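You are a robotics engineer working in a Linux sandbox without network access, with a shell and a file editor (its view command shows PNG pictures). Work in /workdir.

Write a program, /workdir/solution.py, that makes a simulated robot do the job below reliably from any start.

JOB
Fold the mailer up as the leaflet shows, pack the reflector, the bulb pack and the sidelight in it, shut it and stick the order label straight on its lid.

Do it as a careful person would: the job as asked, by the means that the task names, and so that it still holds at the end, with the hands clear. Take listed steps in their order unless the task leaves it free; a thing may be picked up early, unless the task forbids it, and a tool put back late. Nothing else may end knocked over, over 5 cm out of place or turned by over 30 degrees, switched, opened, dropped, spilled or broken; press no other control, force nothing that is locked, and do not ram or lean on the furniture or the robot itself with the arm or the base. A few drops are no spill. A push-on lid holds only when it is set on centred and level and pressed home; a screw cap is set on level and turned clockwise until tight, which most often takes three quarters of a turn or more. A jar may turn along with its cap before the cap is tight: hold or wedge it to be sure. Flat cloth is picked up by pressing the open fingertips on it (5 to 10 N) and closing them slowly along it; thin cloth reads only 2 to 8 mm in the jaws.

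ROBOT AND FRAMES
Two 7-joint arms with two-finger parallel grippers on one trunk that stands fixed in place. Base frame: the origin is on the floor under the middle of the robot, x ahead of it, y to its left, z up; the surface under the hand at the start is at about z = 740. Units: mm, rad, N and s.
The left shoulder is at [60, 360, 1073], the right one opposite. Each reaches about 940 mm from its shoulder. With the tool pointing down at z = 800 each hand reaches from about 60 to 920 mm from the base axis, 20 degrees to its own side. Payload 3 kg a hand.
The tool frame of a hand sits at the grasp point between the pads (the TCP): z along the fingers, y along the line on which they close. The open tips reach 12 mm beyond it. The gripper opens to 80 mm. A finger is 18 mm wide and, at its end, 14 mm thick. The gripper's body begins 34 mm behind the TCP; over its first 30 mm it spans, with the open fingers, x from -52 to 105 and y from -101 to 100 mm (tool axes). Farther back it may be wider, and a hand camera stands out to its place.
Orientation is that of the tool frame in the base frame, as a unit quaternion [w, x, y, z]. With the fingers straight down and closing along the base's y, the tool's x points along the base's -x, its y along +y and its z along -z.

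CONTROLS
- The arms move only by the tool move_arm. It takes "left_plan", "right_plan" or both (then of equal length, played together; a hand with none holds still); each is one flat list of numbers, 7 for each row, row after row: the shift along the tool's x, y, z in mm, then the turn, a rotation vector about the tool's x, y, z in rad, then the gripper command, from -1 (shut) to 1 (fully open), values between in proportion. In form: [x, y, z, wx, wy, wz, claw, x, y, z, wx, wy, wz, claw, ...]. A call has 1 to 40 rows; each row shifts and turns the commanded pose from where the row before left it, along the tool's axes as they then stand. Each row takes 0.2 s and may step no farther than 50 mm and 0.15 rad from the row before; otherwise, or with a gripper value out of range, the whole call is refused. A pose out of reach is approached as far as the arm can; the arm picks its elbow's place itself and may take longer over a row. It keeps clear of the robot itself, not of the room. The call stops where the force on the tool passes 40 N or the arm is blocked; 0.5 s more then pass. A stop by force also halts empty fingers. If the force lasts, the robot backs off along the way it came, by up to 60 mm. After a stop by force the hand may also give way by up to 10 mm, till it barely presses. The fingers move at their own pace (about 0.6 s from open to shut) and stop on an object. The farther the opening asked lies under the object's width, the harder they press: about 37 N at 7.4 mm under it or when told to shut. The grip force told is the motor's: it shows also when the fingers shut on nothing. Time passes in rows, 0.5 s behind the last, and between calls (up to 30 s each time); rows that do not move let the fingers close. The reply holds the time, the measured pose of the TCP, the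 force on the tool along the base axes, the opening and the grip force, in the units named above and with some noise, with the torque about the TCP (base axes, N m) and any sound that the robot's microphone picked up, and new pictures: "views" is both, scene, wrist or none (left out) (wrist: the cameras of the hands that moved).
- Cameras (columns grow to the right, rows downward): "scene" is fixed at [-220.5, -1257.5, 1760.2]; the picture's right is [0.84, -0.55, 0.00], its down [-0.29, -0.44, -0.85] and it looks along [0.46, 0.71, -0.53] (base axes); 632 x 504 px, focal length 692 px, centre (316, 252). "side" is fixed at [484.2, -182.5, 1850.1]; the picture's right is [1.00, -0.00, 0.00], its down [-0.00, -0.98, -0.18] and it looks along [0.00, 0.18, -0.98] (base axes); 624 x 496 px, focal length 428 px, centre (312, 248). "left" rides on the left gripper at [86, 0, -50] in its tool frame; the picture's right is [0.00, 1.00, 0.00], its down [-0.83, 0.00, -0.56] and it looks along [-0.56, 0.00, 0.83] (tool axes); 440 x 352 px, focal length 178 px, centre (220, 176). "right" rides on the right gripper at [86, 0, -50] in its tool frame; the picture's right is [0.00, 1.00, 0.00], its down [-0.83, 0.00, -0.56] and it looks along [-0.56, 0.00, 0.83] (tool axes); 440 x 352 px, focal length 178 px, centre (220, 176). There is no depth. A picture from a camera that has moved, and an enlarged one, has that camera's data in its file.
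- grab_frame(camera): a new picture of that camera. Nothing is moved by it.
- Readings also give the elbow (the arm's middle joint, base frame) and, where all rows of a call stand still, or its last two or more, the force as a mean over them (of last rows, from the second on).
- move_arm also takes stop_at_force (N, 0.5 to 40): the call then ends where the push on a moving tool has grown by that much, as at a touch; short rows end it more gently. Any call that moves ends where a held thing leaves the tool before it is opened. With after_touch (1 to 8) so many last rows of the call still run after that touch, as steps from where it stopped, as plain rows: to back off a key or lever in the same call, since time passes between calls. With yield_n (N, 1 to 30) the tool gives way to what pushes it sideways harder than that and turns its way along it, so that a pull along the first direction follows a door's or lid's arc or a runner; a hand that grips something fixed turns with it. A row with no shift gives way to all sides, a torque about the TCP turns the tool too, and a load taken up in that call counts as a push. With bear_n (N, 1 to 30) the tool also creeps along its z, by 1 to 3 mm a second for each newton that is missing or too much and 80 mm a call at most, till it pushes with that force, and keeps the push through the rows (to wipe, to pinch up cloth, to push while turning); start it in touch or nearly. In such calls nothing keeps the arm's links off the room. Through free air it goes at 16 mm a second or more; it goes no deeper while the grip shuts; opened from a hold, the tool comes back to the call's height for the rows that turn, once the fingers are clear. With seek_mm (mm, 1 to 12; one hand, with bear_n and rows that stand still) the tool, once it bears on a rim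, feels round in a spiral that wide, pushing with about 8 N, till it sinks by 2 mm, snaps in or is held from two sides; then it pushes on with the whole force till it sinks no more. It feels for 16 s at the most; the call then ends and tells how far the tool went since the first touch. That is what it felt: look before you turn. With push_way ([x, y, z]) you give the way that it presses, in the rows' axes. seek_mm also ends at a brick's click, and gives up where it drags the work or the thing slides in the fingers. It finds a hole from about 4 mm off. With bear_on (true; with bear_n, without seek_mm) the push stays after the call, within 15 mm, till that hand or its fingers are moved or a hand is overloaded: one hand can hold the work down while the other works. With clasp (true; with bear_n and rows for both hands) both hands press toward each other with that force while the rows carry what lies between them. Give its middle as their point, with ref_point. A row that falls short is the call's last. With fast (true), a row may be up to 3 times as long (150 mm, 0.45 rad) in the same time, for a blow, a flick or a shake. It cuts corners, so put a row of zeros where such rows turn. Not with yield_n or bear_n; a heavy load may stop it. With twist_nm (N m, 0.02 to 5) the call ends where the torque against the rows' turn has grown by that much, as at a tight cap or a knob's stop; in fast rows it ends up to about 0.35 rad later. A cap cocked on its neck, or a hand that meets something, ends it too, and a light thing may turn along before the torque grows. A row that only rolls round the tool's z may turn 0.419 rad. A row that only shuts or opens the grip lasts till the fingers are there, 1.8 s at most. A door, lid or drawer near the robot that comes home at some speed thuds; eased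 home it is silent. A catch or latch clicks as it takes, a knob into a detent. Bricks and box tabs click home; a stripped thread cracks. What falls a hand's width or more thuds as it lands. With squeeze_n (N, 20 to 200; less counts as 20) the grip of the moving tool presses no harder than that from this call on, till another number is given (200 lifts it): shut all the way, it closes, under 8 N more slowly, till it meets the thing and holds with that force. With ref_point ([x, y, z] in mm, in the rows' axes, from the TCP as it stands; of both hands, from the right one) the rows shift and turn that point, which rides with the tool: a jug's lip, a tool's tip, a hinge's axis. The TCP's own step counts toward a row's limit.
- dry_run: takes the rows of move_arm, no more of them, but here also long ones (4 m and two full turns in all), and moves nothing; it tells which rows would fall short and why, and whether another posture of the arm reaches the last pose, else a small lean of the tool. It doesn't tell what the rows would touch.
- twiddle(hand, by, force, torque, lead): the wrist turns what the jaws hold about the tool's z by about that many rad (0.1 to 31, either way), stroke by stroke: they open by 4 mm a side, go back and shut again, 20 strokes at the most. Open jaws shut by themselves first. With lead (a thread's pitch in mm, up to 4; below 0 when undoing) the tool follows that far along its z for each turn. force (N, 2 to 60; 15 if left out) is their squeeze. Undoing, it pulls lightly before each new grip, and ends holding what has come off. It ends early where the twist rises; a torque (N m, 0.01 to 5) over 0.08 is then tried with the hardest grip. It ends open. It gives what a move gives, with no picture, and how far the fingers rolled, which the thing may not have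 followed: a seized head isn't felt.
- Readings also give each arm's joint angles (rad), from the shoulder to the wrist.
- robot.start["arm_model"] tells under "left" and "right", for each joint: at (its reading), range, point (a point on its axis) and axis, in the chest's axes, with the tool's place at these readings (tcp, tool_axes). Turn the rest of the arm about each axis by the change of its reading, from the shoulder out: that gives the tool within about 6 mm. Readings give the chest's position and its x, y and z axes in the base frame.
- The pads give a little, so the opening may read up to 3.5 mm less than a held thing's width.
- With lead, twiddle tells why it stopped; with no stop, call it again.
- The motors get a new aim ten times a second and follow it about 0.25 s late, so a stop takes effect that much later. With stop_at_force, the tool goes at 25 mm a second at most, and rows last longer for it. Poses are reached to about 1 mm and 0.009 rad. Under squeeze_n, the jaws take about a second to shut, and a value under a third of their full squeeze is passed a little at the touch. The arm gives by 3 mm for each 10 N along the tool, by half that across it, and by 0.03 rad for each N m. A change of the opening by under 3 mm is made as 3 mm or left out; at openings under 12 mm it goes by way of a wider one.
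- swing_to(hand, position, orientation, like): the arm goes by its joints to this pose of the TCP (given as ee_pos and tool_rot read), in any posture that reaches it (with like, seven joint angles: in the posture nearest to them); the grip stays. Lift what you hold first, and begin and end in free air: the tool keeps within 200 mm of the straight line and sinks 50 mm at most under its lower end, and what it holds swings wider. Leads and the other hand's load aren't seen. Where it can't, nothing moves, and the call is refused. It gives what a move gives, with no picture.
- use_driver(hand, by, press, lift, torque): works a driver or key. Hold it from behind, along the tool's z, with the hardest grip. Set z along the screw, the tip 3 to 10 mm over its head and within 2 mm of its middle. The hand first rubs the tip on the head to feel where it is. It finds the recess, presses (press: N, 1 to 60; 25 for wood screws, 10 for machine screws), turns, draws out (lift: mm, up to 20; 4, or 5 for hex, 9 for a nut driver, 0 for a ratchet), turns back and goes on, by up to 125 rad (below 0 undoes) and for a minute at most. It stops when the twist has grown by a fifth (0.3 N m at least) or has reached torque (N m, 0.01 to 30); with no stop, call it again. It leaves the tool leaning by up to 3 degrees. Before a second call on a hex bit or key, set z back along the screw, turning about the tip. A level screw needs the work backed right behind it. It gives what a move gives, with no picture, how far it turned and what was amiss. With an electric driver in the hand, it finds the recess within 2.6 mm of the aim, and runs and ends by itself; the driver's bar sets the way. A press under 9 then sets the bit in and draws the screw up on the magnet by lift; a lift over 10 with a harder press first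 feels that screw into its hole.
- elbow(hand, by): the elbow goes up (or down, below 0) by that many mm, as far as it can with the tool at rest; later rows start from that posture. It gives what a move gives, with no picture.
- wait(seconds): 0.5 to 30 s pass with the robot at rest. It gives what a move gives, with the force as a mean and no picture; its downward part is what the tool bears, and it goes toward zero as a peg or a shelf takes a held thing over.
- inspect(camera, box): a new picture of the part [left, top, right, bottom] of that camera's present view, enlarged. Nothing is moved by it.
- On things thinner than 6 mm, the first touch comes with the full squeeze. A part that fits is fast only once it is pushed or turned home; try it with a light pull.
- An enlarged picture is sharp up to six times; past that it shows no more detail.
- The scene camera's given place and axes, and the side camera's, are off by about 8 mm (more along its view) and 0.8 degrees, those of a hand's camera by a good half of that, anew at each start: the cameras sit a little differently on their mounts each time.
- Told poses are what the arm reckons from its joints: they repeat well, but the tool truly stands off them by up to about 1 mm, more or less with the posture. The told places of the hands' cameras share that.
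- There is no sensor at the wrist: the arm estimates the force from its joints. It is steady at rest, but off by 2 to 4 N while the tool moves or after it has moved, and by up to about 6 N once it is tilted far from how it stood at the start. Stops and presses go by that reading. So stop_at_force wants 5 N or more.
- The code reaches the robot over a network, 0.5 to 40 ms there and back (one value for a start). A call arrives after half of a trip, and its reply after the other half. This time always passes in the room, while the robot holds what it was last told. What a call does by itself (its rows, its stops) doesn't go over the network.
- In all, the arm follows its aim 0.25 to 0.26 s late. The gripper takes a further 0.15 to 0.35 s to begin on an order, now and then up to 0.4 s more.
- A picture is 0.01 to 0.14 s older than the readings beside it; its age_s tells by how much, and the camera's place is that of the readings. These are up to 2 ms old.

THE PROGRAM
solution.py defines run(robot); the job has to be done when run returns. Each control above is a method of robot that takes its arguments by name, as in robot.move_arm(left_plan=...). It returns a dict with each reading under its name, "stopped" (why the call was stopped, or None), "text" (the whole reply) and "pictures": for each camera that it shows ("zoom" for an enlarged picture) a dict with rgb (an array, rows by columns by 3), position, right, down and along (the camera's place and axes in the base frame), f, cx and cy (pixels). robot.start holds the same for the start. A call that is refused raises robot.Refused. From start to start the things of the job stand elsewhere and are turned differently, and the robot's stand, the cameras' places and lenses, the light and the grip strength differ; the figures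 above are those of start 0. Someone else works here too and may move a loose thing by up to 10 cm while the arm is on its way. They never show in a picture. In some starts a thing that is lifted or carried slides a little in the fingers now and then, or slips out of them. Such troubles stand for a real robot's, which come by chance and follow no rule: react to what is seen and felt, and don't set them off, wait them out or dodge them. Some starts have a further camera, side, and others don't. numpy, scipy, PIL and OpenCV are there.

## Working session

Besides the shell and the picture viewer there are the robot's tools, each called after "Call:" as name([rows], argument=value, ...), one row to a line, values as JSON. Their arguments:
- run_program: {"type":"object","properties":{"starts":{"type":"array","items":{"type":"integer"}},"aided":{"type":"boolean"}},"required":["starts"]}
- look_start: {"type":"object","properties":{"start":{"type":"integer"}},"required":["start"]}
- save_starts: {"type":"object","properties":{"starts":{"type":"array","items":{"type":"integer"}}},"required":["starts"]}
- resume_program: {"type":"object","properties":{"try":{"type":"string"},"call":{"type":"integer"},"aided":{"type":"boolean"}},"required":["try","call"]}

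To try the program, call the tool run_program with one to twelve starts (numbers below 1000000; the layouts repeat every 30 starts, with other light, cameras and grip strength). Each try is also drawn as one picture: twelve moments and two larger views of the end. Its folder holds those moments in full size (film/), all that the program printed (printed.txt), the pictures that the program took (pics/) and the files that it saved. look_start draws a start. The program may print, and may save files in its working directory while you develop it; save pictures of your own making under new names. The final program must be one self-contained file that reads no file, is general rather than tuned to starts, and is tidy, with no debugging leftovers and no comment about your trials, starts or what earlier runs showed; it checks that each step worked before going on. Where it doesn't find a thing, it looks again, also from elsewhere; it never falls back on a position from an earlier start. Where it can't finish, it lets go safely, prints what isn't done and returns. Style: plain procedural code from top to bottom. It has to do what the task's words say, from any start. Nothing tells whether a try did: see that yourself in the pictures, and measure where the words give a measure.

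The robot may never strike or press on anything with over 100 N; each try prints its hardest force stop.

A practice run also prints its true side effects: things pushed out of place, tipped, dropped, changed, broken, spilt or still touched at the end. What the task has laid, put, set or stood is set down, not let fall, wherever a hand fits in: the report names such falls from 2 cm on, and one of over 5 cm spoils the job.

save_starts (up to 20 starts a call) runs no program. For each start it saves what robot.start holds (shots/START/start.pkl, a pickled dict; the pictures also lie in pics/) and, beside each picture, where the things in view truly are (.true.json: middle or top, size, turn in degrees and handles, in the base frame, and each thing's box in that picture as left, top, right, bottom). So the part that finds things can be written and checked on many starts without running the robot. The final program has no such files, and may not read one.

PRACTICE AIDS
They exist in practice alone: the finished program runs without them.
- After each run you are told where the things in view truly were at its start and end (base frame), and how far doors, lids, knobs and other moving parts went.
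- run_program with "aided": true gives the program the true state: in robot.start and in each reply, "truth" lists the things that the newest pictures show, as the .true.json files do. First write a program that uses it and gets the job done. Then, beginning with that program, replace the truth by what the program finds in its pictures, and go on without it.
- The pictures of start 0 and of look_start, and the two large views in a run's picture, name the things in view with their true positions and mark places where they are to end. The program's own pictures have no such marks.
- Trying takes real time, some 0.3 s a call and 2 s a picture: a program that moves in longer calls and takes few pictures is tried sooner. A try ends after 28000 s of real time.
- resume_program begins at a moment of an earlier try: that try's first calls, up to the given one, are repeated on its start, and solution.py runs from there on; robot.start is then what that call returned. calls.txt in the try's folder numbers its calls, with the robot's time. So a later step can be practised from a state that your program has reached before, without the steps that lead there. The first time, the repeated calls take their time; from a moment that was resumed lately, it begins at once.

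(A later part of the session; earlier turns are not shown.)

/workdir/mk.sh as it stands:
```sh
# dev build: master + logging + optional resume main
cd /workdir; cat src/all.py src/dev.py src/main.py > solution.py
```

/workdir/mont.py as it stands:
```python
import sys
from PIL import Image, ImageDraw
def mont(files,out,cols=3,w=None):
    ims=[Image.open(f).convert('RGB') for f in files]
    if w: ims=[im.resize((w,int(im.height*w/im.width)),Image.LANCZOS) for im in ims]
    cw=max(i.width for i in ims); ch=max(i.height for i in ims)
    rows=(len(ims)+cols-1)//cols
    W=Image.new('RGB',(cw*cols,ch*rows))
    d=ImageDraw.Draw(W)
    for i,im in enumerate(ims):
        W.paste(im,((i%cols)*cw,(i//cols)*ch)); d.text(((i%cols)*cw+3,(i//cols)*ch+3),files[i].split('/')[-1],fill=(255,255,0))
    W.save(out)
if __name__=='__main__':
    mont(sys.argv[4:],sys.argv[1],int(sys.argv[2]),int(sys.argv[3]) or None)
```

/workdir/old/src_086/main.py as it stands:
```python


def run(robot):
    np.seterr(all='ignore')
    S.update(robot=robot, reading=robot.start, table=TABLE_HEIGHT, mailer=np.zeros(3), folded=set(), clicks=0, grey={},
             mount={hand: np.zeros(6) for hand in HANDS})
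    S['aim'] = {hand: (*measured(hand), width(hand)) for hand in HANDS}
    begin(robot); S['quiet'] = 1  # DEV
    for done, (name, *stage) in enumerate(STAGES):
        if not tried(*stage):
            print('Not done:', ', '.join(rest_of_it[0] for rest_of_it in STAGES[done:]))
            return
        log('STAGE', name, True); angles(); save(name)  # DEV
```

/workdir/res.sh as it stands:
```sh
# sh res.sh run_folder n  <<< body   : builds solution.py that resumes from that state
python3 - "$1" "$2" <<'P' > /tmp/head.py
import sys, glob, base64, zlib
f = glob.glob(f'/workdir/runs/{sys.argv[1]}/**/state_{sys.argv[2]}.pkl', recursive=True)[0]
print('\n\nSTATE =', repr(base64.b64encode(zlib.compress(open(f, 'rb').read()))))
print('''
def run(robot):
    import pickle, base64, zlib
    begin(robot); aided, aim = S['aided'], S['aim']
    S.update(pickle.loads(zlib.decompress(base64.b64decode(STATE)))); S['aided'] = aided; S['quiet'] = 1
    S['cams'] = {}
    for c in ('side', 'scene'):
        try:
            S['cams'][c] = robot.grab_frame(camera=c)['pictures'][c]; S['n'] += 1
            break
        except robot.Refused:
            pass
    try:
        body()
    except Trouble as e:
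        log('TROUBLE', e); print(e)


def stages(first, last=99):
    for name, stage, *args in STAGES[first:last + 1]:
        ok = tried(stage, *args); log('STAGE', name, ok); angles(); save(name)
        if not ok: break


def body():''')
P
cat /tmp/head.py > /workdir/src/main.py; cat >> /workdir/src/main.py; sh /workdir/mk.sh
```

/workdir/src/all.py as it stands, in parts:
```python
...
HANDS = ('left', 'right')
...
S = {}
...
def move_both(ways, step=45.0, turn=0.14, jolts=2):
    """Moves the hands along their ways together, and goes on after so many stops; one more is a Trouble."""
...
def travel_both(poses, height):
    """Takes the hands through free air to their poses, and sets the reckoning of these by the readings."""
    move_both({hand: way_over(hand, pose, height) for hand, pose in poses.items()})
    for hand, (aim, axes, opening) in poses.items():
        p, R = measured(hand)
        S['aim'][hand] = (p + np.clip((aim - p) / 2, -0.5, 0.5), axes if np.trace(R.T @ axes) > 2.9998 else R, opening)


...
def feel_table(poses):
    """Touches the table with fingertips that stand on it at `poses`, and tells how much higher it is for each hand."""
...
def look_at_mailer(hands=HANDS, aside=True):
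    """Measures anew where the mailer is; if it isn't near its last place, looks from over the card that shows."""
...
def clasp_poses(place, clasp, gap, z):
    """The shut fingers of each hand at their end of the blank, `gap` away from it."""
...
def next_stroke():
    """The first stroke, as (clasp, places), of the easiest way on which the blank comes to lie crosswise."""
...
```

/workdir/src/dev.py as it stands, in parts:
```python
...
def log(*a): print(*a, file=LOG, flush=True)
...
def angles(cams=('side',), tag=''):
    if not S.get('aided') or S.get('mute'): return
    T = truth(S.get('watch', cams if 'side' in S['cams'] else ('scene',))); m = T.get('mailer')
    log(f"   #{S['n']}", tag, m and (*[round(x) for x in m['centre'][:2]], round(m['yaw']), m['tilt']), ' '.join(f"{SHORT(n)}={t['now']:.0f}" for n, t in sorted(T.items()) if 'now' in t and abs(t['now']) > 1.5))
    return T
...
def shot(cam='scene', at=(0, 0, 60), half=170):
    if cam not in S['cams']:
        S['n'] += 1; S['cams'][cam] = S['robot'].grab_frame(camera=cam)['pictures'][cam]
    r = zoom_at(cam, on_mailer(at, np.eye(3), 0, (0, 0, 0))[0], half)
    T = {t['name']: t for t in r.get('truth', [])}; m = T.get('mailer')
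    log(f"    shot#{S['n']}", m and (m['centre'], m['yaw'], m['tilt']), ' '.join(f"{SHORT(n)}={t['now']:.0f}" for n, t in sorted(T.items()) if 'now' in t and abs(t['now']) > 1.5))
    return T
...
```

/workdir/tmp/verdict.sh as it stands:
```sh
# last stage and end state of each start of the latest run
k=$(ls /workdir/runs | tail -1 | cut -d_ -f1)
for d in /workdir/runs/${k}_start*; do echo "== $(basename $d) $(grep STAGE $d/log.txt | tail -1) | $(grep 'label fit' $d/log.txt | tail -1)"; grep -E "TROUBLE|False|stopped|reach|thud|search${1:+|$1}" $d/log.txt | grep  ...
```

Call:
run_program(starts=[20,21,24,25,26,13], aided=true)

```text
start 20: the program ran to its end; ended at 861 s after 448 calls; force stops 2, the hardest at 40 N; side effects: none; picture: runs/090_start20/film.png
truly, at the start (base frame, mm): mailer middle [461.0, -3.0, 741.0], turned 81.0 degrees; reflector middle [327.0, 218.0, 748.0], turned 123.0 degrees; mailer inside top [457.0, -3.0, 743.0], turned 81.0 degrees; bulb pack middle [455.0, 373.0, 748.0], turned 137.0 degrees; sidelight middle [598.0, 274.0, 748.0], turned 34.0 degrees; order label middle [447.0, -304.0, 816.0], turned -85.0 degrees; mailer left outer wall middle [443.0, -122.0, 741.0], turned to -0.0 degrees (shut 90.0, open 0.0); mailer left front ear middle [525.0, -122.0, 741.0], turned to -0.0 degrees (shut 90.0, open 0.0); mailer front wall middle [543.0, -16.0, 741.0], turned to 0.0 degrees (shut 90.0, open 0.0); mailer left wall top middle [438.0, -156.0, 741.0], turned to -0.0 degrees (shut 90.0, open 0.0); mailer left back ear middle [364.0, -97.0, 741.0], turned to 0.0 degrees (shut 90.0, open 0.0); mailer left inner wall middle [433.0, -190.0, 741.0], turned to -0.0 degrees (shut 90.0, open 0.0);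 mailer back wall middle [379.0, 9.0, 741.0], turned to -0.0 degrees (shut 90.0, open 0.0); mailer right inner wall middle [489.0, 183.0, 741.0], turned to -0.0 degrees (shut 90.0, open 0.0); label feeder middle [501.0, -300.0, 777.0], turned -85.0 degrees; mailer right front ear middle [557.0, 91.0, 741.0], turned to -0.0 degrees (shut 90.0, open 0.0)
truly, at the end (base frame, mm): order label middle [495.0, 127.0, 804.0], turned -94.0 degrees; label feeder middle [501.0, -300.0, 777.0], turned -86.0 degrees; mailer left wall top middle [501.0, 233.0, 804.0], turned to 94.8 degrees (shut 90.0, open 0.0); mailer right wall top middle [491.0, 63.0, 804.0], turned to 90.5 degrees (shut 90.0, open 0.0); mailer left outer wall middle [501.0, 236.0, 773.0], turned to 89.6 degrees (shut 90.0, open 0.0); mailer right outer wall middle [491.0, 59.0, 773.0], turned to 89.6 degrees (shut 90.0, open 0.0); mailer right lid wing middle [493.0, 70.0, 779.0], turned to 89.0 degrees (shut 90.0, open 0.0); mailer left lid wing middle [502.0, 223.0, 779.0], turned to 93.3 degrees (shut 90.0, open 0.0); mailer left inner wall middle [501.0, 229.0, 773.0], turned to 84.5 degrees (shut 90.0, open 0.0); mailer right inner wall middle [491.0, 66.0, 774.0], turned to 88.8 degrees (shut 90.0, open 0.0); leaflet middle [798.0, -23.0, 873.0], turned -84.0 degrees; mailer lid middle [497.0, 148.0, 802.0], turned to 91.5 degrees (shut 90.0, open 0.0); mailer front wall middle [444.0, 151.0, 773.0], turned to 89.5 degrees (shut 90.0, open 0.0); mailer back wall middle [547.0, 144.0, 773.0], turned to 90.9 degrees (shut 90.0, open 0.0)
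truly, parts that move: mailer left outer wall turns from 90 (shut) to 0 (open) degrees: -0 at the start, -0.1 to 90.5 on the way, 89.6 at the end; mailer left front ear turns from 90 (shut) to 0 (open) degrees: -0 at the start, -20.4 to 156.9 on the way, 89.4 at the end; mailer front wall turns from 90 (shut) to 0 (open) degrees: 0 at the start, -0.1 to 143.8 on the way, 89.5 at the end; mailer left wall top turns from 90 (shut) to 0 (open) degrees: -0 at the start, -0.3 to 97.7 on the way, 94.8 at the end; mailer left back ear turns from 90 (shut) to 0 (open) degrees: 0 at the start, -7.4 to 138.1 on the way, 89.5 at the end; mailer left inner wall turns from 90 (shut) to 0 (open) degrees: -0 at the start, -0 to 111.7 on the way, 84.5 at the end; mailer back wall turns from 90 (shut) to 0 (open) degrees: -0 at the start, -0 to 139.8 on the way, 90.9 at the end; mailer right inner wall turns from 90 (shut) to 0 (open) degrees: -0 at the start, -0 to 118.7 on the way, 88.8 at the end
Done: finding the things
Done: making room
Done: the front wall
Done: the back wall
Done: the right ears
Done: the left ears
Done: the left side wall
Done: the right side wall
Done: packing the reflector
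Done: packing the bulb pack
Done: packing the sidelight
Done: the left wing
Done: the right wing
Done: shutting the lid
Done: the label

start 21: the program ran to its end; ended at 827 s after 432 calls; force stops 1, the hardest at 40 N; side effects: none; picture: runs/090_start21/film.png
truly, at the start (base frame, mm): mailer middle [462.0, -85.0, 741.0], turned -63.0 degrees; reflector middle [483.0, 263.0, 748.0], turned -73.0 degrees; mailer inside top [465.0, -83.0, 743.0], turned -63.0 degrees; bulb pack middle [727.0, 147.0, 748.0], turned 60.0 degrees; sidelight middle [588.0, 216.0, 748.0], turned 114.0 degrees; order label middle [463.0, -370.0, 816.0], turned -118.0 degrees; mailer right wall top middle [531.0, -223.0, 741.0], turned to -0.0 degrees (shut 90.0, open 0.0); mailer right inner wall middle [546.0, -254.0, 741.0], turned to -0.0 degrees (shut 90.0, open 0.0); mailer right outer wall middle [515.0, -192.0, 741.0], turned to -0.0 degrees (shut 90.0, open 0.0); mailer right back ear middle [583.0, -144.0, 741.0], turned to 0.0 degrees (shut 90.0, open 0.0); mailer left lid wing middle [564.0, 78.0, 741.0], turned to 0.0 degrees (shut 90.0, open 0.0); mailer right front ear middle [437.0, -217.0, 741.0], turned to -0.0 degrees (shut 90.0, open 0.0); mailer right lid wing middle [653.0, -101.0, 741.0], turned to 0.0 degrees (shut 90.0, open 0.0); label feeder middle [511.0, -396.0, 777.0], turned -118.0 degrees; mailer back wall middle [536.0, -47.0, 741.0], turned to -0.0 degrees (shut 90.0, open 0.0); mailer left back ear middle [486.0, 48.0, 741.0], turned to 0.0 degrees (shut 90.0, open 0.0)
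truly, at the end (base frame, mm): order label middle [496.0, 63.0, 804.0], turned -89.0 degrees; label feeder middle [511.0, -396.0, 777.0], turned -118.0 degrees; mailer left wall top middle [491.0, 168.0, 804.0], turned to 94.2 degrees (shut 90.0, open 0.0); mailer right wall top middle [498.0, -2.0, 805.0], turned to 89.6 degrees (shut 90.0, open 0.0); mailer left outer wall middle [491.0, 172.0, 773.0], turned to 89.6 degrees (shut 90.0, open 0.0); mailer right outer wall middle [498.0, -5.0, 773.0], turned to 89.6 degrees (shut 90.0, open 0.0); mailer right lid wing middle [499.0, 6.0, 779.0], turned to 89.1 degrees (shut 90.0, open 0.0); mailer left lid wing middle [493.0, 159.0, 779.0], turned to 92.5 degrees (shut 90.0, open 0.0); mailer left inner wall middle [491.0, 164.0, 773.0], turned to 85.1 degrees (shut 90.0, open 0.0); mailer right inner wall middle [498.0, 2.0, 774.0], turned to 89.7 degrees (shut 90.0, open 0.0); mailer lid middle [495.0, 83.0, 802.0], turned to 91.5 degrees (shut 90.0, open 0.0); mailer back wall middle [545.0, 85.0, 773.0], turned to 91.1 degrees (shut 90.0, open 0.0); mailer front wall middle [443.0, 81.0, 773.0], turned to 89.3 degrees (shut 90.0, open 0.0)
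truly, parts that move: mailer right wall top turns from 90 (shut) to 0 (open) degrees: -0 at the start, -0 to 98.2 on the way, 89.6 at the end; mailer right inner wall turns from 90 (shut) to 0 (open) degrees: -0 at the start, -0 to 118.8 on the way, 89.7 at the end; mailer right outer wall turns from 90 (shut) to 0 (open) degrees: -0 at the start, -0 to 90.4 on the way, 89.6 at the end; mailer right back ear turns from 90 (shut) to 0 (open) degrees: 0 at the start, -9.2 to 138.1 on the way, 89.4 at the end; mailer left lid wing turns from 90 (shut) to 0 (open) degrees: 0 at the start, -0.4 to 155.5 on the way, 92.5 at the end; mailer right front ear turns from 90 (shut) to 0 (open) degrees: -0 at the start, -19.2 to 154.5 on the way, 89.4 at the end; mailer right lid wing turns from 90 (shut) to 0 (open) degrees: 0 at the start, 0 to 149.6 on the way, 89.1 at the end; mailer back wall turns from 90 (shut) to 0 (open) degrees: -0 at the start, -0 to 140.6 on the way, 91.1 at the end
Done: finding the things
Done: making room
Done: the front wall
Done: the back wall
Done: the right ears
Done: the left ears
Done: the left side wall
Done: the right side wall
Done: packing the reflector
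Done: packing the bulb pack
Done: packing the sidelight
Done: the left wing
Done: the right wing
Done: shutting the lid
Done: the label

start 24: the program ran to its end; ended at 129 s after 83 calls; force stops 0; side effects: sp mailer flap is still touched; picture: runs/090_start24/film.png
truly, at the start (base frame, mm): mailer middle [459.0, -301.0, 742.0], turned 123.0 degrees; reflector middle [485.0, 289.0, 748.0], turned -30.0 degrees; mailer inside top [456.0, -303.0, 743.0], turned 123.0 degrees; bulb pack middle [621.0, 130.0, 748.0], turned 164.0 degrees; sidelight middle [623.0, -51.0, 748.0], turned -154.0 degrees; order label middle [478.0, -568.0, 816.0], turned -91.0 degrees; mailer left back ear middle [450.0, -436.0, 742.0], turned to 0.0 degrees (shut 90.0, open 0.0); mailer back wall middle [389.0, -347.0, 742.0], turned to -0.0 degrees (shut 90.0, open 0.0); mailer left lid wing middle [377.0, -475.0, 742.0], turned to 0.0 degrees (shut 90.0, open 0.0); mailer left outer wall middle [525.0, -401.0, 742.0], turned to 0.0 degrees (shut 90.0, open 0.0); mailer left wall top middle [544.0, -431.0, 742.0], turned to -0.0 degrees (shut 90.0, open 0.0); mailer lid middle [321.0, -392.0, 742.0], turned to -0.0 degrees (shut 90.0, open 0.0); label feeder middle [532.0, -569.0, 777.0], turned -91.0 degrees; mailer left inner wall middle [563.0, -459.0, 742.0], turned to -0.0 degrees (shut 90.0, open 0.0); mailer left front ear middle [586.0, -346.0, 741.0], turned to -0.0 degrees (shut 90.0, open 0.0); mailer tuck flap middle [257.0, -434.0, 741.0], turned to -0.0 degrees (shut 90.0, open 0.0)
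truly, at the end (base frame, mm): mailer middle [350.0, -175.0, 742.0], turned 127.0 degrees; reflector middle [390.0, 285.0, 748.0], turned 0.0 degrees; mailer inside top [347.0, -178.0, 743.0], turned 127.0 degrees; bulb pack middle [631.0, 270.0, 748.0], turned -180.0 degrees; sidelight middle [810.0, 211.0, 748.0], turned 179.0 degrees; order label middle [478.0, -568.0, 816.0], turned -91.0 degrees; label feeder middle [532.0, -569.0, 777.0], turned -91.0 degrees; mailer left inner wall middle [464.0, -326.0, 742.0], turned to -0.1 degrees (shut 90.0, open 0.0); mailer left wall top middle [443.0, -299.0, 742.0], turned to 1.0 degrees (shut 90.0, open 0.0); mailer left outer wall middle [422.0, -271.0, 742.0], turned to 0.0 degrees (shut 90.0, open 0.0); mailer left back ear middle [350.0, -310.0, 742.0], turned to 0.1 degrees (shut 90.0, open 0.0); mailer left lid wing middle [279.0, -354.0, 742.0], turned to 0.1 degrees (shut 90.0, open 0.0); mailer left front ear middle [480.0, -212.0, 742.0], turned to 0.3 degrees (shut 90.0, open 0.0); mailer back wall middle [284.0, -225.0, 742.0], turned to 0.0 degrees (shut 90.0, open 0.0); mailer right front ear middle [350.0, -40.0, 742.0], turned to 0.0 degrees (shut 90.0, open 0.0); mailer lid middle [219.0, -274.0, 742.0], turned to 0.1 degrees (shut 90.0, open 0.0)
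truly, parts that move: mailer left back ear turns from 90 (shut) to 0 (open) degrees: 0 at the start, 0 to 0.1 on the way, 0.1 at the end; mailer back wall turns from 90 (shut) to 0 (open) degrees: -0 at the start, -0 to -0 on the way, 0 at the end; mailer left lid wing turns from 90 (shut) to 0 (open) degrees: 0 at the start, 0 to 0.1 on the way, 0.1 at the end; mailer left outer wall turns from 90 (shut) to 0 (open) degrees: 0 at the start, 0 to 0 on the way, 0 at the end; mailer left wall top turns from 90 (shut) to 0 (open) degrees: -0 at the start, -0 to 1.1 on the way, 1 at the end; mailer lid turns from 90 (shut) to 0 (open) degrees: -0 at the start, -0 to 0.1 on the way, 0.1 at the end; mailer left inner wall turns from 90 (shut) to 0 (open) degrees: -0 at the start, -0.1 to -0 on the way, -0.1 at the end; mailer left front ear turns from 90 (shut) to 0 (open) degrees: -0 at the start, -0 to 0.3 on the way, 0.3 at the end
Done: finding the things
Done: making room
Trouble in front_wall: the mailer was not found
Trouble in look_at_mailer: the mailer was not found
Not done: the front wall, the back wall, the right ears, the left ears, the left side wall, the right side wall, packing the reflector, packing the bulb pack, packing the sidelight, the left wing, the right wing, shutting the lid, the label

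start 25: the program ran to its end; ended at 844 s after 446 calls; force stops 1, the hardest at 40 N; side effects: none; picture: runs/090_start25/film.png
truly, at the start (base frame, mm): mailer middle [521.0, -92.0, 741.0], turned -90.0 degrees; reflector middle [542.0, 337.0, 748.0], turned 28.0 degrees; mailer inside top [525.0, -92.0, 743.0], turned -90.0 degrees; bulb pack middle [676.0, 141.0, 748.0], turned 12.0 degrees; sidelight middle [781.0, 110.0, 748.0], turned 143.0 degrees; order label middle [545.0, -471.0, 816.0], turned -82.0 degrees; mailer right inner wall middle [521.0, -281.0, 741.0], turned to -0.0 degrees (shut 90.0, open 0.0); mailer right wall top middle [521.0, -247.0, 741.0], turned to -0.0 degrees (shut 90.0, open 0.0); label feeder middle [599.0, -463.0, 777.0], turned -82.0 degrees; mailer right outer wall middle [521.0, -212.0, 741.0], turned to -0.0 degrees (shut 90.0, open 0.0); mailer right back ear middle [602.0, -200.0, 741.0], turned to 0.0 degrees (shut 90.0, open 0.0); mailer right front ear middle [439.0, -199.0, 741.0], turned to -0.0 degrees (shut 90.0, open 0.0); mailer right lid wing middle [685.0, -192.0, 741.0], turned to 0.0 degrees (shut 90.0, open 0.0); mailer back wall middle [604.0, -92.0, 741.0], turned to -0.0 degrees (shut 90.0, open 0.0); mailer left inner wall middle [521.0, 97.0, 741.0], turned to -0.0 degrees (shut 90.0, open 0.0); mailer lid middle [685.0, -92.0, 741.0], turned to -0.0 degrees (shut 90.0, open 0.0)
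truly, at the end (base frame, mm): mailer middle [568.0, 7.0, 741.0], turned -88.0 degrees; order label middle [570.0, -13.0, 804.0], turned -88.0 degrees; label feeder middle [599.0, -463.0, 777.0], turned -82.0 degrees; mailer left wall top middle [565.0, 92.0, 804.0], turned to 92.6 degrees (shut 90.0, open 0.0); mailer right wall top middle [572.0, -78.0, 804.0], turned to 94.1 degrees (shut 90.0, open 0.0); mailer left outer wall middle [565.0, 96.0, 773.0], turned to 89.6 degrees (shut 90.0, open 0.0); mailer right outer wall middle [572.0, -81.0, 773.0], turned to 89.6 degrees (shut 90.0, open 0.0); mailer right lid wing middle [573.0, -70.0, 779.0], turned to 89.0 degrees (shut 90.0, open 0.0); mailer right inner wall middle [572.0, -74.0, 773.0], turned to 85.2 degrees (shut 90.0, open 0.0); mailer left inner wall middle [565.0, 88.0, 774.0], turned to 86.8 degrees (shut 90.0, open 0.0); mailer left lid wing middle [567.0, 83.0, 779.0], turned to 92.7 degrees (shut 90.0, open 0.0); mailer lid middle [569.0, 7.0, 802.0], turned to 91.5 degrees (shut 90.0, open 0.0); mailer front wall middle [517.0, 5.0, 773.0], turned to 89.3 degrees (shut 90.0, open 0.0); mailer back wall middle [619.0, 9.0, 773.0], turned to 91.1 degrees (shut 90.0, open 0.0)
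truly, parts that move: mailer right inner wall turns from 90 (shut) to 0 (open) degrees: -0 at the start, -0 to 119 on the way, 85.2 at the end; mailer right wall top turns from 90 (shut) to 0 (open) degrees: -0 at the start, -0 to 98.7 on the way, 94.1 at the end; mailer right outer wall turns from 90 (shut) to 0 (open) degrees: -0 at the start, -0 to 90.4 on the way, 89.6 at the end; mailer right back ear turns from 90 (shut) to 0 (open) degrees: 0 at the start, -5.1 to 139.3 on the way, 89.4 at the end; mailer right front ear turns from 90 (shut) to 0 (open) degrees: -0 at the start, -18.8 to 157.4 on the way, 89.4 at the end; mailer right lid wing turns from 90 (shut) to 0 (open) degrees: 0 at the start, -1.3 to 150.5 on the way, 89 at the end; mailer back wall turns from 90 (shut) to 0 (open) degrees: -0 at the start, -0 to 138.1 on the way, 91.1 at the end; mailer left inner wall turns from 90 (shut) to 0 (open) degrees: -0 at the start, -0 to 118.6 on the way, 86.8 at the end
Done: finding the things
Trouble in move: the arm met something
Done: making room
Done: the front wall
Done: the back wall
Done: the right ears
Done: the left ears
Done: the left side wall
Done: the right side wall
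Done: packing the reflector
Done: packing the bulb pack
Done: packing the sidelight
Done: the left wing
Done: the right wing
Done: shutting the lid
Done: the label

start 26: the program ran to its end; ended at 872 s after 452 calls; force stops 1, the hardest at 40 N; side effects: none; picture: runs/090_start26/film.png
truly, at the start (base frame, mm): mailer middle [542.0, -120.0, 741.0], turned -171.0 degrees; reflector middle [629.0, 183.0, 748.0], turned 77.0 degrees; mailer inside top [543.0, -124.0, 743.0], turned -171.0 degrees; bulb pack middle [443.0, 88.0, 748.0], turned 80.0 degrees; sidelight middle [345.0, 32.0, 748.0], turned -171.0 degrees; order label middle [497.0, -510.0, 816.0], turned -90.0 degrees; mailer lid middle [567.0, -283.0, 741.0], turned to -0.0 degrees (shut 90.0, open 0.0); mailer tuck flap middle [579.0, -359.0, 741.0], turned to -0.0 degrees (shut 90.0, open 0.0); mailer right lid wing middle [468.0, -298.0, 741.0], turned to 0.0 degrees (shut 90.0, open 0.0); mailer back wall middle [555.0, -202.0, 741.0], turned to -0.0 degrees (shut 90.0, open 0.0); mailer left lid wing middle [666.0, -267.0, 741.0], turned to 0.0 degrees (shut 90.0, open 0.0); label feeder middle [551.0, -510.0, 777.0], turned -90.0 degrees; mailer right back ear middle [448.0, -217.0, 741.0], turned to 0.0 degrees (shut 90.0, open 0.0); mailer left back ear middle [661.0, -184.0, 741.0], turned to 0.0 degrees (shut 90.0, open 0.0); mailer right outer wall middle [423.0, -139.0, 741.0], turned to -0.0 degrees (shut 90.0, open 0.0); mailer left outer wall middle [661.0, -102.0, 741.0], turned to -0.0 degrees (shut 90.0, open 0.0)
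truly, at the end (base frame, mm): order label middle [497.0, -14.0, 804.0], turned -89.0 degrees; label feeder middle [551.0, -510.0, 777.0], turned -90.0 degrees; mailer right wall top middle [497.0, -78.0, 804.0], turned to 94.3 degrees (shut 90.0, open 0.0); mailer left wall top middle [495.0, 93.0, 804.0], turned to 94.8 degrees (shut 90.0, open 0.0); mailer right outer wall middle [497.0, -81.0, 773.0], turned to 89.6 degrees (shut 90.0, open 0.0); mailer left outer wall middle [495.0, 96.0, 773.0], turned to 89.6 degrees (shut 90.0, open 0.0); mailer right lid wing middle [499.0, -70.0, 779.0], turned to 89.6 degrees (shut 90.0, open 0.0); mailer right inner wall middle [497.0, -74.0, 773.0], turned to 85.0 degrees (shut 90.0, open 0.0); mailer left lid wing middle [496.0, 83.0, 779.0], turned to 92.4 degrees (shut 90.0, open 0.0); mailer left inner wall middle [495.0, 89.0, 773.0], turned to 84.5 degrees (shut 90.0, open 0.0); mailer lid middle [496.0, 7.0, 802.0], turned to 91.5 degrees (shut 90.0, open 0.0); mailer front wall middle [444.0, 7.0, 773.0], turned to 89.3 degrees (shut 90.0, open 0.0); mailer back wall middle [547.0, 8.0, 773.0], turned to 91.1 degrees (shut 90.0, open 0.0)
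truly, parts that move: mailer lid turns from 90 (shut) to 0 (open) degrees: -0 at the start, -3.4 to 91.5 on the way, 91.5 at the end; mailer tuck flap turns from 90 (shut) to 0 (open) degrees: -0 at the start, -0.1 to 119.3 on the way, 88.1 at the end; mailer right lid wing turns from 90 (shut) to 0 (open) degrees: 0 at the start, -1.3 to 151.1 on the way, 89.6 at the end; mailer back wall turns from 90 (shut) to 0 (open) degrees: -0 at the start, -0 to 139.9 on the way, 91.1 at the end; mailer left lid wing turns from 90 (shut) to 0 (open) degrees: 0 at the start, -0.4 to 157.1 on the way, 92.4 at the end; mailer right back ear turns from 90 (shut) to 0 (open) degrees: 0 at the start, -7.5 to 139.4 on the way, 89.5 at the end; mailer left back ear turns from 90 (shut) to 0 (open) degrees: 0 at the start, -7.5 to 138.2 on the way, 89.5 at the end; mailer right outer wall turns from 90 (shut) to 0 (open) degrees: -0 at the start, -0 to 90.4 on the way, 89.6 at the end
Done: finding the things
Done: making room
Done: the front wall
Done: the back wall
Done: the right ears
Done: the left ears
Done: the left side wall
Done: the right side wall
Done: packing the reflector
Done: packing the bulb pack
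Done: packing the sidelight
Done: the left wing
Done: the right wing
Done: shutting the lid
Done: the label

start 13: the program ran to its end; ended at 852 s after 438 calls; force stops 0; side effects: none; picture: runs/090_start13/film.png
truly, at the start (base frame, mm): mailer middle [638.0, -58.0, 741.0], turned -180.0 degrees; reflector middle [595.0, 225.0, 748.0], turned 28.0 degrees; mailer inside top [638.0, -62.0, 743.0], turned -180.0 degrees; bulb pack middle [730.0, 257.0, 748.0], turned -164.0 degrees; sidelight middle [542.0, 378.0, 748.0], turned 48.0 degrees; order label middle [521.0, -472.0, 816.0], turned -78.0 degrees; mailer lid middle [638.0, -222.0, 741.0], turned to -0.0 degrees (shut 90.0, open 0.0); mailer right lid wing middle [538.0, -222.0, 741.0], turned to 0.0 degrees (shut 90.0, open 0.0); mailer tuck flap middle [638.0, -300.0, 741.0], turned to -0.0 degrees (shut 90.0, open 0.0); mailer back wall middle [638.0, -141.0, 741.0], turned to -0.0 degrees (shut 90.0, open 0.0); mailer right back ear middle [531.0, -140.0, 741.0], turned to 0.0 degrees (shut 90.0, open 0.0); mailer left lid wing middle [738.0, -222.0, 741.0], turned to 0.0 degrees (shut 90.0, open 0.0); mailer right front ear middle [531.0, 23.0, 741.0], turned to -0.0 degrees (shut 90.0, open 0.0); mailer left back ear middle [746.0, -139.0, 741.0], turned to 0.0 degrees (shut 90.0, open 0.0); mailer right outer wall middle [518.0, -58.0, 741.0], turned to -0.0 degrees (shut 90.0, open 0.0); label feeder middle [574.0, -461.0, 777.0], turned -78.0 degrees
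truly, at the end (base frame, mm): order label middle [520.0, -18.0, 804.0], turned -89.0 degrees; label feeder middle [574.0, -461.0, 777.0], turned -78.0 degrees; mailer right wall top middle [523.0, -83.0, 805.0], turned to 89.8 degrees (shut 90.0, open 0.0); mailer left wall top middle [518.0, 88.0, 804.0], turned to 94.8 degrees (shut 90.0, open 0.0); mailer left outer wall middle [518.0, 91.0, 773.0], turned to 89.6 degrees (shut 90.0, open 0.0); mailer right outer wall middle [523.0, -86.0, 773.0], turned to 89.6 degrees (shut 90.0, open 0.0); mailer right lid wing middle [524.0, -75.0, 779.0], turned to 89.0 degrees (shut 90.0, open 0.0); mailer right inner wall middle [522.0, -79.0, 774.0], turned to 89.6 degrees (shut 90.0, open 0.0); mailer left inner wall middle [518.0, 84.0, 773.0], turned to 84.5 degrees (shut 90.0, open 0.0); mailer left lid wing middle [520.0, 78.0, 779.0], turned to 93.6 degrees (shut 90.0, open 0.0); mailer lid middle [521.0, 3.0, 802.0], turned to 91.5 degrees (shut 90.0, open 0.0); mailer front wall middle [468.0, 1.0, 773.0], turned to 89.3 degrees (shut 90.0, open 0.0); mailer back wall middle [571.0, 4.0, 773.0], turned to 91.0 degrees (shut 90.0, open 0.0)
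truly, parts that move: mailer lid turns from 90 (shut) to 0 (open) degrees: -0 at the start, -1.4 to 91.5 on the way, 91.5 at the end; mailer right lid wing turns from 90 (shut) to 0 (open) degrees: 0 at the start, -1.3 to 152.2 on the way, 89 at the end; mailer tuck flap turns from 90 (shut) to 0 (open) degrees: -0 at the start, -0 to 119.2 on the way, 88.1 at the end; mailer back wall turns from 90 (shut) to 0 (open) degrees: -0 at the start, -0 to 140.5 on the way, 91 at the end; mailer right back ear turns from 90 (shut) to 0 (open) degrees: 0 at the start, -9 to 139 on the way, 89.4 at the end; mailer left lid wing turns from 90 (shut) to 0 (open) degrees: 0 at the start, -0.4 to 157.8 on the way, 93.6 at the end; mailer right front ear turns from 90 (shut) to 0 (open) degrees: -0 at the start, -18.9 to 155.7 on the way, 89.4 at the end; mailer left back ear turns from 90 (shut) to 0 (open) degrees: 0 at the start, -9 to 138.9 on the way, 89.5 at the end
Done: finding the things
Done: making room
Done: the front wall
Done: the back wall
Done: the right ears
Done: the left ears
Done: the left side wall
Done: the right side wall
Done: packing the reflector
Done: packing the bulb pack
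Done: packing the sidelight
Done: the left wing
Done: the right wing
Done: shutting the lid
Done: the label
```

```bash
cd /workdir && sed -n '/STAGE making room/,$p' runs/090_start24/log.txt | cut -c1-170; head -4 runs/090_start24/log.txt | cut -c1-200 | tail -2; python3 mont.py tmp/m.png 4 470 runs/090_start24/film/{00,06,07,08,09,11}*.png $(ls runs/090_start24/pics/*_right.png | sed -n '7,8p'); W=200 sh tmp/verdict.sh | grep -v "^#.* r p.*left hand\|^#.* l p.*right hand"
```

```text
STAGE making room True
   #46  (459, -301, 123, 0) 
SAVE making room n=46 {'folded': set(), 'mailer': [457.52, -301.42, 123.37]}
  look#49 [ 457.6 -301.8  123.4] moved [ 0.1 -0.4 -0. ] 0.8
stroke (((131.5, -76), (-131.5, -76)), ((90, 0), (90, 0))) [ 458. -302.  123.] [527. -99.  45.]
#52 t87 l p 151 -77 0 e 0.5 0.7 -1.5 F 1 -1 6 w0 
    table [0.3, -0.2]
#55 t97 r p 26 -45 3 e 1.2 1.7 -1.3 F -3 -4 4 w0 
  look#59 [ 578.8 -200.    41.9] moved [  51.5 -101.1   -3.1] 0.07
  look#62 [ 398.3 -272.3   36.9] moved [-129.  -173.4   -8.1] 0.13
  look#65 [ 348.7 -177.3   51.7] moved [-178.6  -78.3    6.7] 0.13
TROUBLE front_wall the mailer was not found
FAILED front_wall ()
   #68  (350, -176, 127, 0) 
  look#76 [ 444.3 -214.9   54.9] moved [ -83.  -115.9    9.9] 0.08
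  look#79 [ 398.6 -270.7   37.3] moved [-128.7 -171.7   -7.7] 0.13
  look#82 [ 398.3 -270.4   37. ] moved [-129.  -171.5   -8. ] 0.14
TROUBLE look_at_mailer the mailer was not found
near 304.0 end 444.0 far 760.0
STAGE finding the things True
== 090_start13 STAGE the label True |   label fit [-1.8 -1.  -0.2] 0.71
  search reflector [520.  44.   0.] 0.8771498
  search bulb pack [524. -40.   0.] 0.67281103
  search sidelight [524.   8. -10.] 0.7843136
== 090_start20 STAGE the label True |   label fit [-0.9 -1.2 -0.9] 0.71
#61 t105 l p 26 286 5 e 0.4 0.0 -2.6 F -1 -2 -0 w10 STOP 9 (left hand): force at 40 
#62 t105 l p 26 286 4 e -0.3 -0.4 0.5 F -0 -0 1 w2 STOP 1 (left hand): force at 40 
#220 t491 l p -88 -5 31 e 0.4 -1.2 -4.1 F 1 -2 0 w18 q 1.3 0.5 -0.8 2.6 0.4 0.2 0.2  left hand OOR: row 1 (row 1: the arm can't take that pose from this posture; short by 0.0 mm and 0.052 rad)
#260 t564 r p 87 -6 31 e 0.6 -0.2 -4.1 F -2 0 -0 w18 q 1.5 0.8 -0.7 1.9 0.4 0.7 0.8  right hand OOR: row 1 (row 1: the arm can't take that pose from this posture; short by 0.0 mm and 0.052 rad)
  search reflector [504. 192.   0.] 0.84766585
  search bulb pack [496. 104.   0.] 0.82949305
  search sidelight [500. 152. -10.] 0.8235293
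== 090_start21 STAGE the label True |   label fit [-1.2 -0.7 -1.2] 0.66
#61 t108 r p 27 -134 0 e -0.6 0.1 -0.9 F 1 -0 0 w0 STOP 7 (right hand): force at 40
#245 t533 r p 87 -6 30 e 0.6 -0.8 -3.3 F 1 -1 -0 w18 q 1.5 0.7 -0.7 2.1 0.3 0.6 0.7  right hand OOR: row 1 (row 1: the arm can't take that pose from this posture; short by 0.0 mm and 0.052 rad)
  search reflector [496. 124.   0.] 0.85749376
  search bulb pack [496.  40.   0.] 0.7741935
  search sidelight [496.  84.   0.] 0.79179806
== 090_start24 STAGE making room True | 
TROUBLE front_wall the mailer was not found
TROUBLE look_at_mailer the mailer was not found
== 090_start25 STAGE the label True |   label fit [-0.4 -0.9 -0. ] 0.78
#29 t38 l p -231 146 15 e 0.0 -0.1 -10.3 F 2 2 -1 w69 STOP 5 (left hand): force at 40 
TROUBLE move the arm met something
  search bulb pack [716. 200.  10.] 0.8878923
#217 t471 l p -87 -4 31 e -1.2 -2.2 -4.2 F -0 0 -2 w18 q 1.2 0.7 -0.6 2.1 0.2 0.5 0.5  left hand OOR: row 1 (row 1: the arm can't take that pose from this posture; short by 0.0 mm and 0.052 rad)
#258 t547 r p 87 -6 31 e 1.4 -0.7 -4.5 F -0 -0 -1 w18 q 1.3 0.7 -0.7 2.1 0.3 0.5 0.5  right hand OOR: row 1 (row 1: the arm can't take that pose from this posture; short by 0.0 mm and 0.052 rad)
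  search reflector [568.  52.   0.] 0.88206387
  search bulb pack [572. -28. -20.] 0.66423357
  search sidelight [568.  16. -10.] 0.8039215
== 090_start26 STAGE the label True |   label fit [-1.4 -1.9 -0.9] 0.65
#62 t112 r p 152 78 0 e -0.4 0.1 -1.5 F -1 0 -0 w0 STOP 7 (right hand): force at 40
  search reflector [500.  52.   0.] 0.9066339
  search bulb pack [496. -32.   0.] 0.7511521
  search sidelight [500.  12. -10.] 0.738562
```

View /workdir/tmp/m.png

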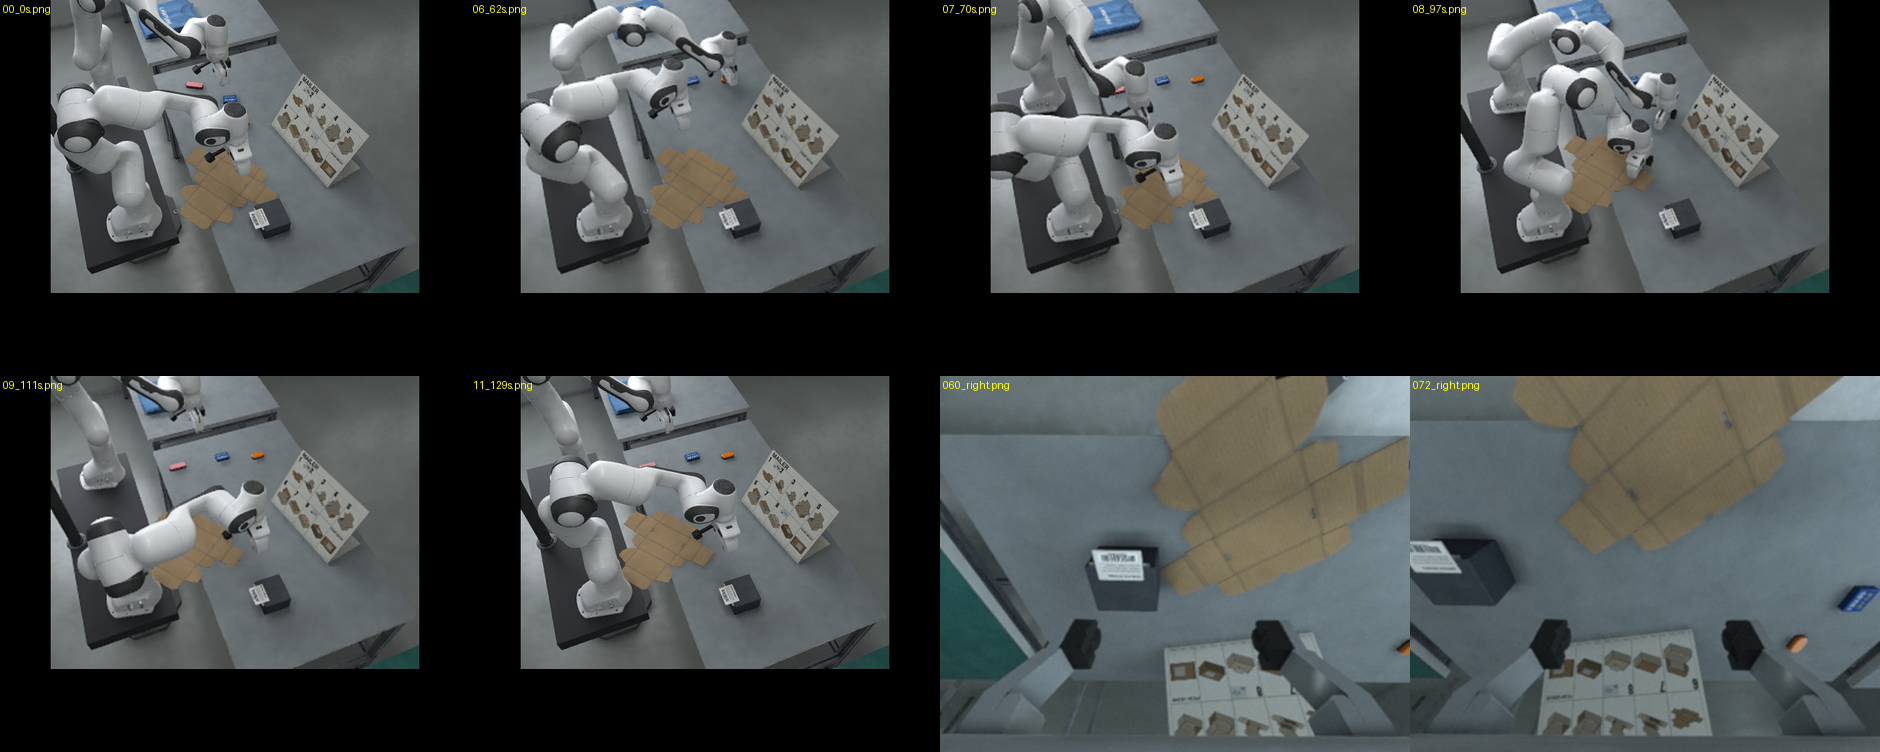

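```bash
cd /workdir && cat > /tmp/body.txt <<'E'
    S['quiet'] = 0
    look_at_mailer(aside=False)
    clasp, places = next_stroke()
    log(np.array(places).round().tolist())
    def hands_at(steps):
        return {hand: [clasp_poses(place, clasp, gap, table[hand] + 1.7)[hand] for place, gap in steps] for hand in HANDS}
    travel_both(clasp_poses(places[0], clasp, 7, 10), 120)
    table = feel_table(clasp_poses(places[0], clasp, 7, 0))
    move_both(hands_at([(places[0], 6), (places[0], 0)]), step=2.5)
    angles()
    for a, b in zip(places[:12], places[1:]):
        S['mailer'] = b
        move_both(hands_at([((a + b) / 2, 0), (b, 0)]))
        angles(tag=str(b.round()))
        if S['n'] % 3 == 0: shot('scene', (0, 40, 0), 260)
E
sh res.sh 090_start24 46 < /tmp/body.txt; grep -c . runs/090_start24/calls.txt; sed -n 44,48p runs/090_start24/calls.txt
```

```text
83
44 63.4 s move_arm
45 67.3 s move_arm
46 67.3 s grab_frame
47 69.9 s move_arm
48 69.9 s grab_frame
```

Call:
resume_program(try="090_start24", call=46, aided=true)

```text
start 24: the program ran to its end; ended at 99 s after 45 calls; force stops 0; side effects: none; picture: runs/091_start24/film.png
truly, at the start (base frame, mm): mailer middle [459.0, -301.0, 742.0], turned 123.0 degrees; reflector middle [485.0, 289.0, 748.0], turned -30.0 degrees; mailer inside top [456.0, -303.0, 743.0], turned 123.0 degrees; bulb pack middle [621.0, 130.0, 748.0], turned 164.0 degrees; sidelight middle [623.0, -51.0, 748.0], turned -154.0 degrees; order label middle [478.0, -568.0, 816.0], turned -91.0 degrees; mailer left back ear middle [450.0, -436.0, 742.0], turned to 0.0 degrees (shut 90.0, open 0.0); mailer back wall middle [389.0, -347.0, 742.0], turned to -0.0 degrees (shut 90.0, open 0.0);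 mailer left lid wing middle [377.0, -475.0, 742.0], turned to 0.0 degrees (shut 90.0, open 0.0); mailer left outer wall middle [525.0, -401.0, 742.0], turned to 0.0 degrees (shut 90.0, open 0.0); mailer left wall top middle [544.0, -431.0, 742.0], turned to -0.0 degrees (shut 90.0, open 0.0); mailer lid middle [321.0, -392.0, 742.0], turned to -0.0 degrees (shut 90.0, open 0.0); label feeder middle [532.0, -569.0, 777.0], turned -91.0 degrees; mailer left inner wall middle [563.0, -459.0, 742.0], turned to -0.0 degrees (shut 90.0, open 0.0); mailer left front ear middle [586.0, -346.0, 741.0], turned to -0.0 degrees (shut 90.0, open 0.0); mailer tuck flap middle [257.0, -434.0, 741.0], turned to -0.0 degrees (shut 90.0, open 0.0)
truly, at the end (base frame, mm): mailer middle [435.0, -225.0, 742.0], turned 119.0 degrees; mailer inside top [431.0, -227.0, 743.0], turned 119.0 degrees; bulb pack middle [631.0, 270.0, 748.0], turned -180.0 degrees; sidelight middle [810.0, 211.0, 748.0], turned 179.0 degrees; order label middle [478.0, -568.0, 816.0], turned -91.0 degrees; mailer left front ear middle [558.0, -280.0, 742.0], turned to -0.0 degrees (shut 90.0, open 0.0); mailer left wall top middle [509.0, -361.0, 742.0], turned to 0.0 degrees (shut 90.0, open 0.0); mailer left outer wall middle [492.0, -330.0, 742.0], turned to 0.0 degrees (shut 90.0, open 0.0); mailer left inner wall middle [525.0, -391.0, 742.0], turned to 0.0 degrees (shut 90.0, open 0.0); mailer front wall middle [507.0, -185.0, 742.0], turned to -0.0 degrees (shut 90.0, open 0.0); mailer left back ear middle [415.0, -359.0, 742.0], turned to 0.0 degrees (shut 90.0, open 0.0); mailer right front ear middle [454.0, -92.0, 742.0], turned to 0.1 degrees (shut 90.0, open 0.0); mailer back wall middle [362.0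, -265.0, 742.0], turned to 0.0 degrees (shut 90.0, open 0.0); mailer left lid wing middle [339.0, -392.0, 742.0], turned to 0.0 degrees (shut 90.0, open 0.0); label feeder middle [532.0, -569.0, 777.0], turned -91.0 degrees; mailer right outer wall middle [377.0, -120.0, 742.0], turned to 0.0 degrees (shut 90.0, open 0.0)
truly, parts that move: mailer left back ear turns from 90 (shut) to 0 (open) degrees: 0 at the start, 0 to 0 on the way, 0 at the end; mailer back wall turns from 90 (shut) to 0 (open) degrees: -0 at the start, -0 to -0 on the way, 0 at the end; mailer left lid wing turns from 90 (shut) to 0 (open) degrees: 0 at the start, 0 to 0 on the way, 0 at the end; mailer left outer wall turns from 90 (shut) to 0 (open) degrees: 0 at the start, 0 to 0 on the way, 0 at the end; mailer left wall top turns from 90 (shut) to 0 (open) degrees: -0 at the start, -0 to -0 on the way, 0 at the end; mailer lid turns from 90 (shut) to 0 (open) degrees: -0 at the start, -0 to -0 on the way, -0 at the end; mailer left inner wall turns from 90 (shut) to 0 (open) degrees: -0 at the start, -0 to -0 on the way, 0 at the end; mailer left front ear turns from 90 (shut) to 0 (open) degrees: -0 at the start, -0 to 0.2 on the way, -0 at the end
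```

```bash
cd /workdir && cut -c1-420 runs/$(ls runs | tail -1)/log.txt | sed 's/ w0 $//'; ls runs/$(ls runs | tail -1)/pics | grep zoom.png
```

```text
#48 t70 l p 148 -5 267 e 0.8 0.2 0.9 F -1 0 1 w80 
#48 t70 r p -101 161 269 e -0.4 -0.9 -1.2 F 0 0 -1 w80 
  look#50 [ 457.5 -301.8  123.4] moved [-0.  -0.4 -0. ] 0.8
[[457.0, -302.0, 123.0], [457.0, -287.0, 123.0], [458.0, -273.0, 122.0], [460.0, -261.0, 117.0], [461.0, -249.0, 112.0], [462.0, -237.0, 108.0], [463.0, -225.0, 104.0], [464.0, -213.0, 99.0], [479.0, -201.0, 94.0], [494.0, -190.0, 90.0], [509.0, -178.0, 86.0], [524.0, -166.0, 81.0], [538.0, -154.0, 76.0], [537.0, -142.0, 72.0], [536.0, -130.0, 68.0], [535.0, -118.0, 63.0], [533.0, -106.0, 58.0], [531.0, -94.0, 54.0],
#51 t83 l p 152 -77 10 e 0.3 0.7 0.2 F -1 -0 2
#51 t83 r p -153 -76 11 e 0.6 0.4 -1.4 F -0 -0 -0
#52 t84 l p 151 -77 3 e 0.7 0.9 0.4 F -2 0 1
#52 t84 r p -152 -76 3 e 0.2 0.1 0.1 F 0 1 -0
#53 t86 l p 151 -77 0 e 0.6 1.1 -1.4 F -2 1 3
#53 t86 r p -152 -76 -0 e 0.3 0.2 -1.0 F 2 1 1
    table [0.2, -0.2]
#54 t86 l p 152 -77 4 e 0.1 1.0 -0.2 F -1 1 1
#54 t86 r p -152 -76 4 e 0.3 -0.1 -0.2 F 2 1 0
#55 t88 l p 145 -76 2 e -0.1 0.3 0.0 F -0 1 0
#55 t88 r p -145 -76 2 e 0.4 -0.0 -0.1 F 1 2 -0
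   #56  (459, -301, 123, 0) 
#57 t89 l p 145 -77 2 e 0.0 0.8 -0.2 F -1 1 1
#57 t89 r p -146 -76 2 e 0.8 -0.2 0.0 F 1 1 -1
   #58 [ 457. -287.  123.] (454, -293, 125, 0) 
#59 t90 l p 145 -77 2 e 0.2 0.7 -0.3 F 1 1 -1
#59 t90 r p -146 -75 2 e 1.0 -0.7 -0.3 F -2 0 0
   #60 [ 458. -273.  122.] (453, -282, 124, 0) 
    shot#62 ([453.0, -282.0, 742.0], 124.0, 0) 
#63 t90 l p 145 -77 2 e -0.3 0.5 -0.5 F 1 1 1
#63 t90 r p -145 -75 2 e 0.2 -0.9 -0.2 F -1 0 0
   #64 [ 460. -261.  117.] (453, -271, 121, 0) 
#65 t91 l p 146 -77 2 e -0.5 0.9 -0.4 F 0 1 1
#65 t91 r p -145 -76 2 e 0.4 -0.2 -0.5 F -1 0 -0
   #66 [ 461. -249.  112.] (453, -261, 118, 0) 
    shot#67 ([453.0, -261.0, 742.0], 118.0, 0) 
#68 t92 l p 145 -77 2 e -0.3 0.7 -0.4 F -1 1 1
#68 t92 r p -146 -76 2 e 0.6 0.3 -0.5 F -0 -1 0
   #69 [ 462. -237.  108.] (452, -250, 114, 0) 
    shot#70 ([452.0, -250.0, 742.0], 114.0, 0) 
#71 t93 l p 145 -76 3 e 0.5 0.5 -0.7 F 1 1 1
#71 t93 r p -146 -76 2 e 0.6 -0.1 -0.5 F -0 1 0
   #72 [ 463. -225.  104.] (448, -243, 113, 0) 
    shot#73 ([448.0, -243.0, 742.0], 113.0, 0) 
#74 t94 l p 145 -77 3 e -0.2 0.7 -1.0 F -0 1 -1
#74 t94 r p -146 -76 2 e 0.6 -0.3 -0.7 F 0 1 -0
   #75 [ 464. -213.   99.] (442, -238, 114, 0) 
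    shot#76 ([442.0, -238.0, 741.0], 114.0, 0) 
#77 t95 l p 146 -77 3 e -0.6 0.7 -0.9 F -0 0 0
#77 t95 r p -145 -76 2 e 0.3 -0.4 -0.2 F 0 1 1
   #78 [ 479. -201.   94.] (441, -237, 115, 0) 
    shot#79 ([441.0, -237.0, 742.0], 115.0, 0) 
#80 t96 l p 146 -76 2 e -0.7 -0.2 0.1 F -1 1 -0
#80 t96 r p -146 -76 1 e 0.6 -0.1 0.2 F -1 0 1
   #81 [ 494. -190.   90.] (440, -234, 115, 0) 
    shot#82 ([440.0, -234.0, 742.0], 115.0, 0) 
#83 t97 l p 146 -77 3 e -0.7 0.7 -0.6 F -2 1 -0
#83 t97 r p -145 -76 1 e 0.4 0.2 0.4 F -1 2 1
   #84 [ 509. -178.   86.] (439, -232, 116, 0) 
    shot#85 ([439.0, -232.0, 741.0], 116.0, 0) 
#86 t98 l p 146 -76 3 e -1.2 -0.2 -0.6 F -2 1 -0
#86 t98 r p -145 -76 1 e 0.1 0.4 0.1 F -0 1 0
   #87 [ 524. -166.   81.] (437, -228, 118, 0) 
    shot#88 ([437.0, -228.0, 742.0], 118.0, 0) 
#89 t99 l p 146 -76 3 e -1.0 0.3 -1.5 F -1 0 2
#89 t99 r p -146 -76 2 e 0.8 -0.2 -0.2 F -1 1 1
   #90 [ 538. -154.   76.] (435, -225, 119, 0) 
    shot#91 ([435.0, -225.0, 742.0], 119.0, 0) 
076_zoom.png
081_zoom.png
084_zoom.png
087_zoom.png
090_zoom.png
094_zoom.png
097_zoom.png
100_zoom.png
103_zoom.png
106_zoom.png
```

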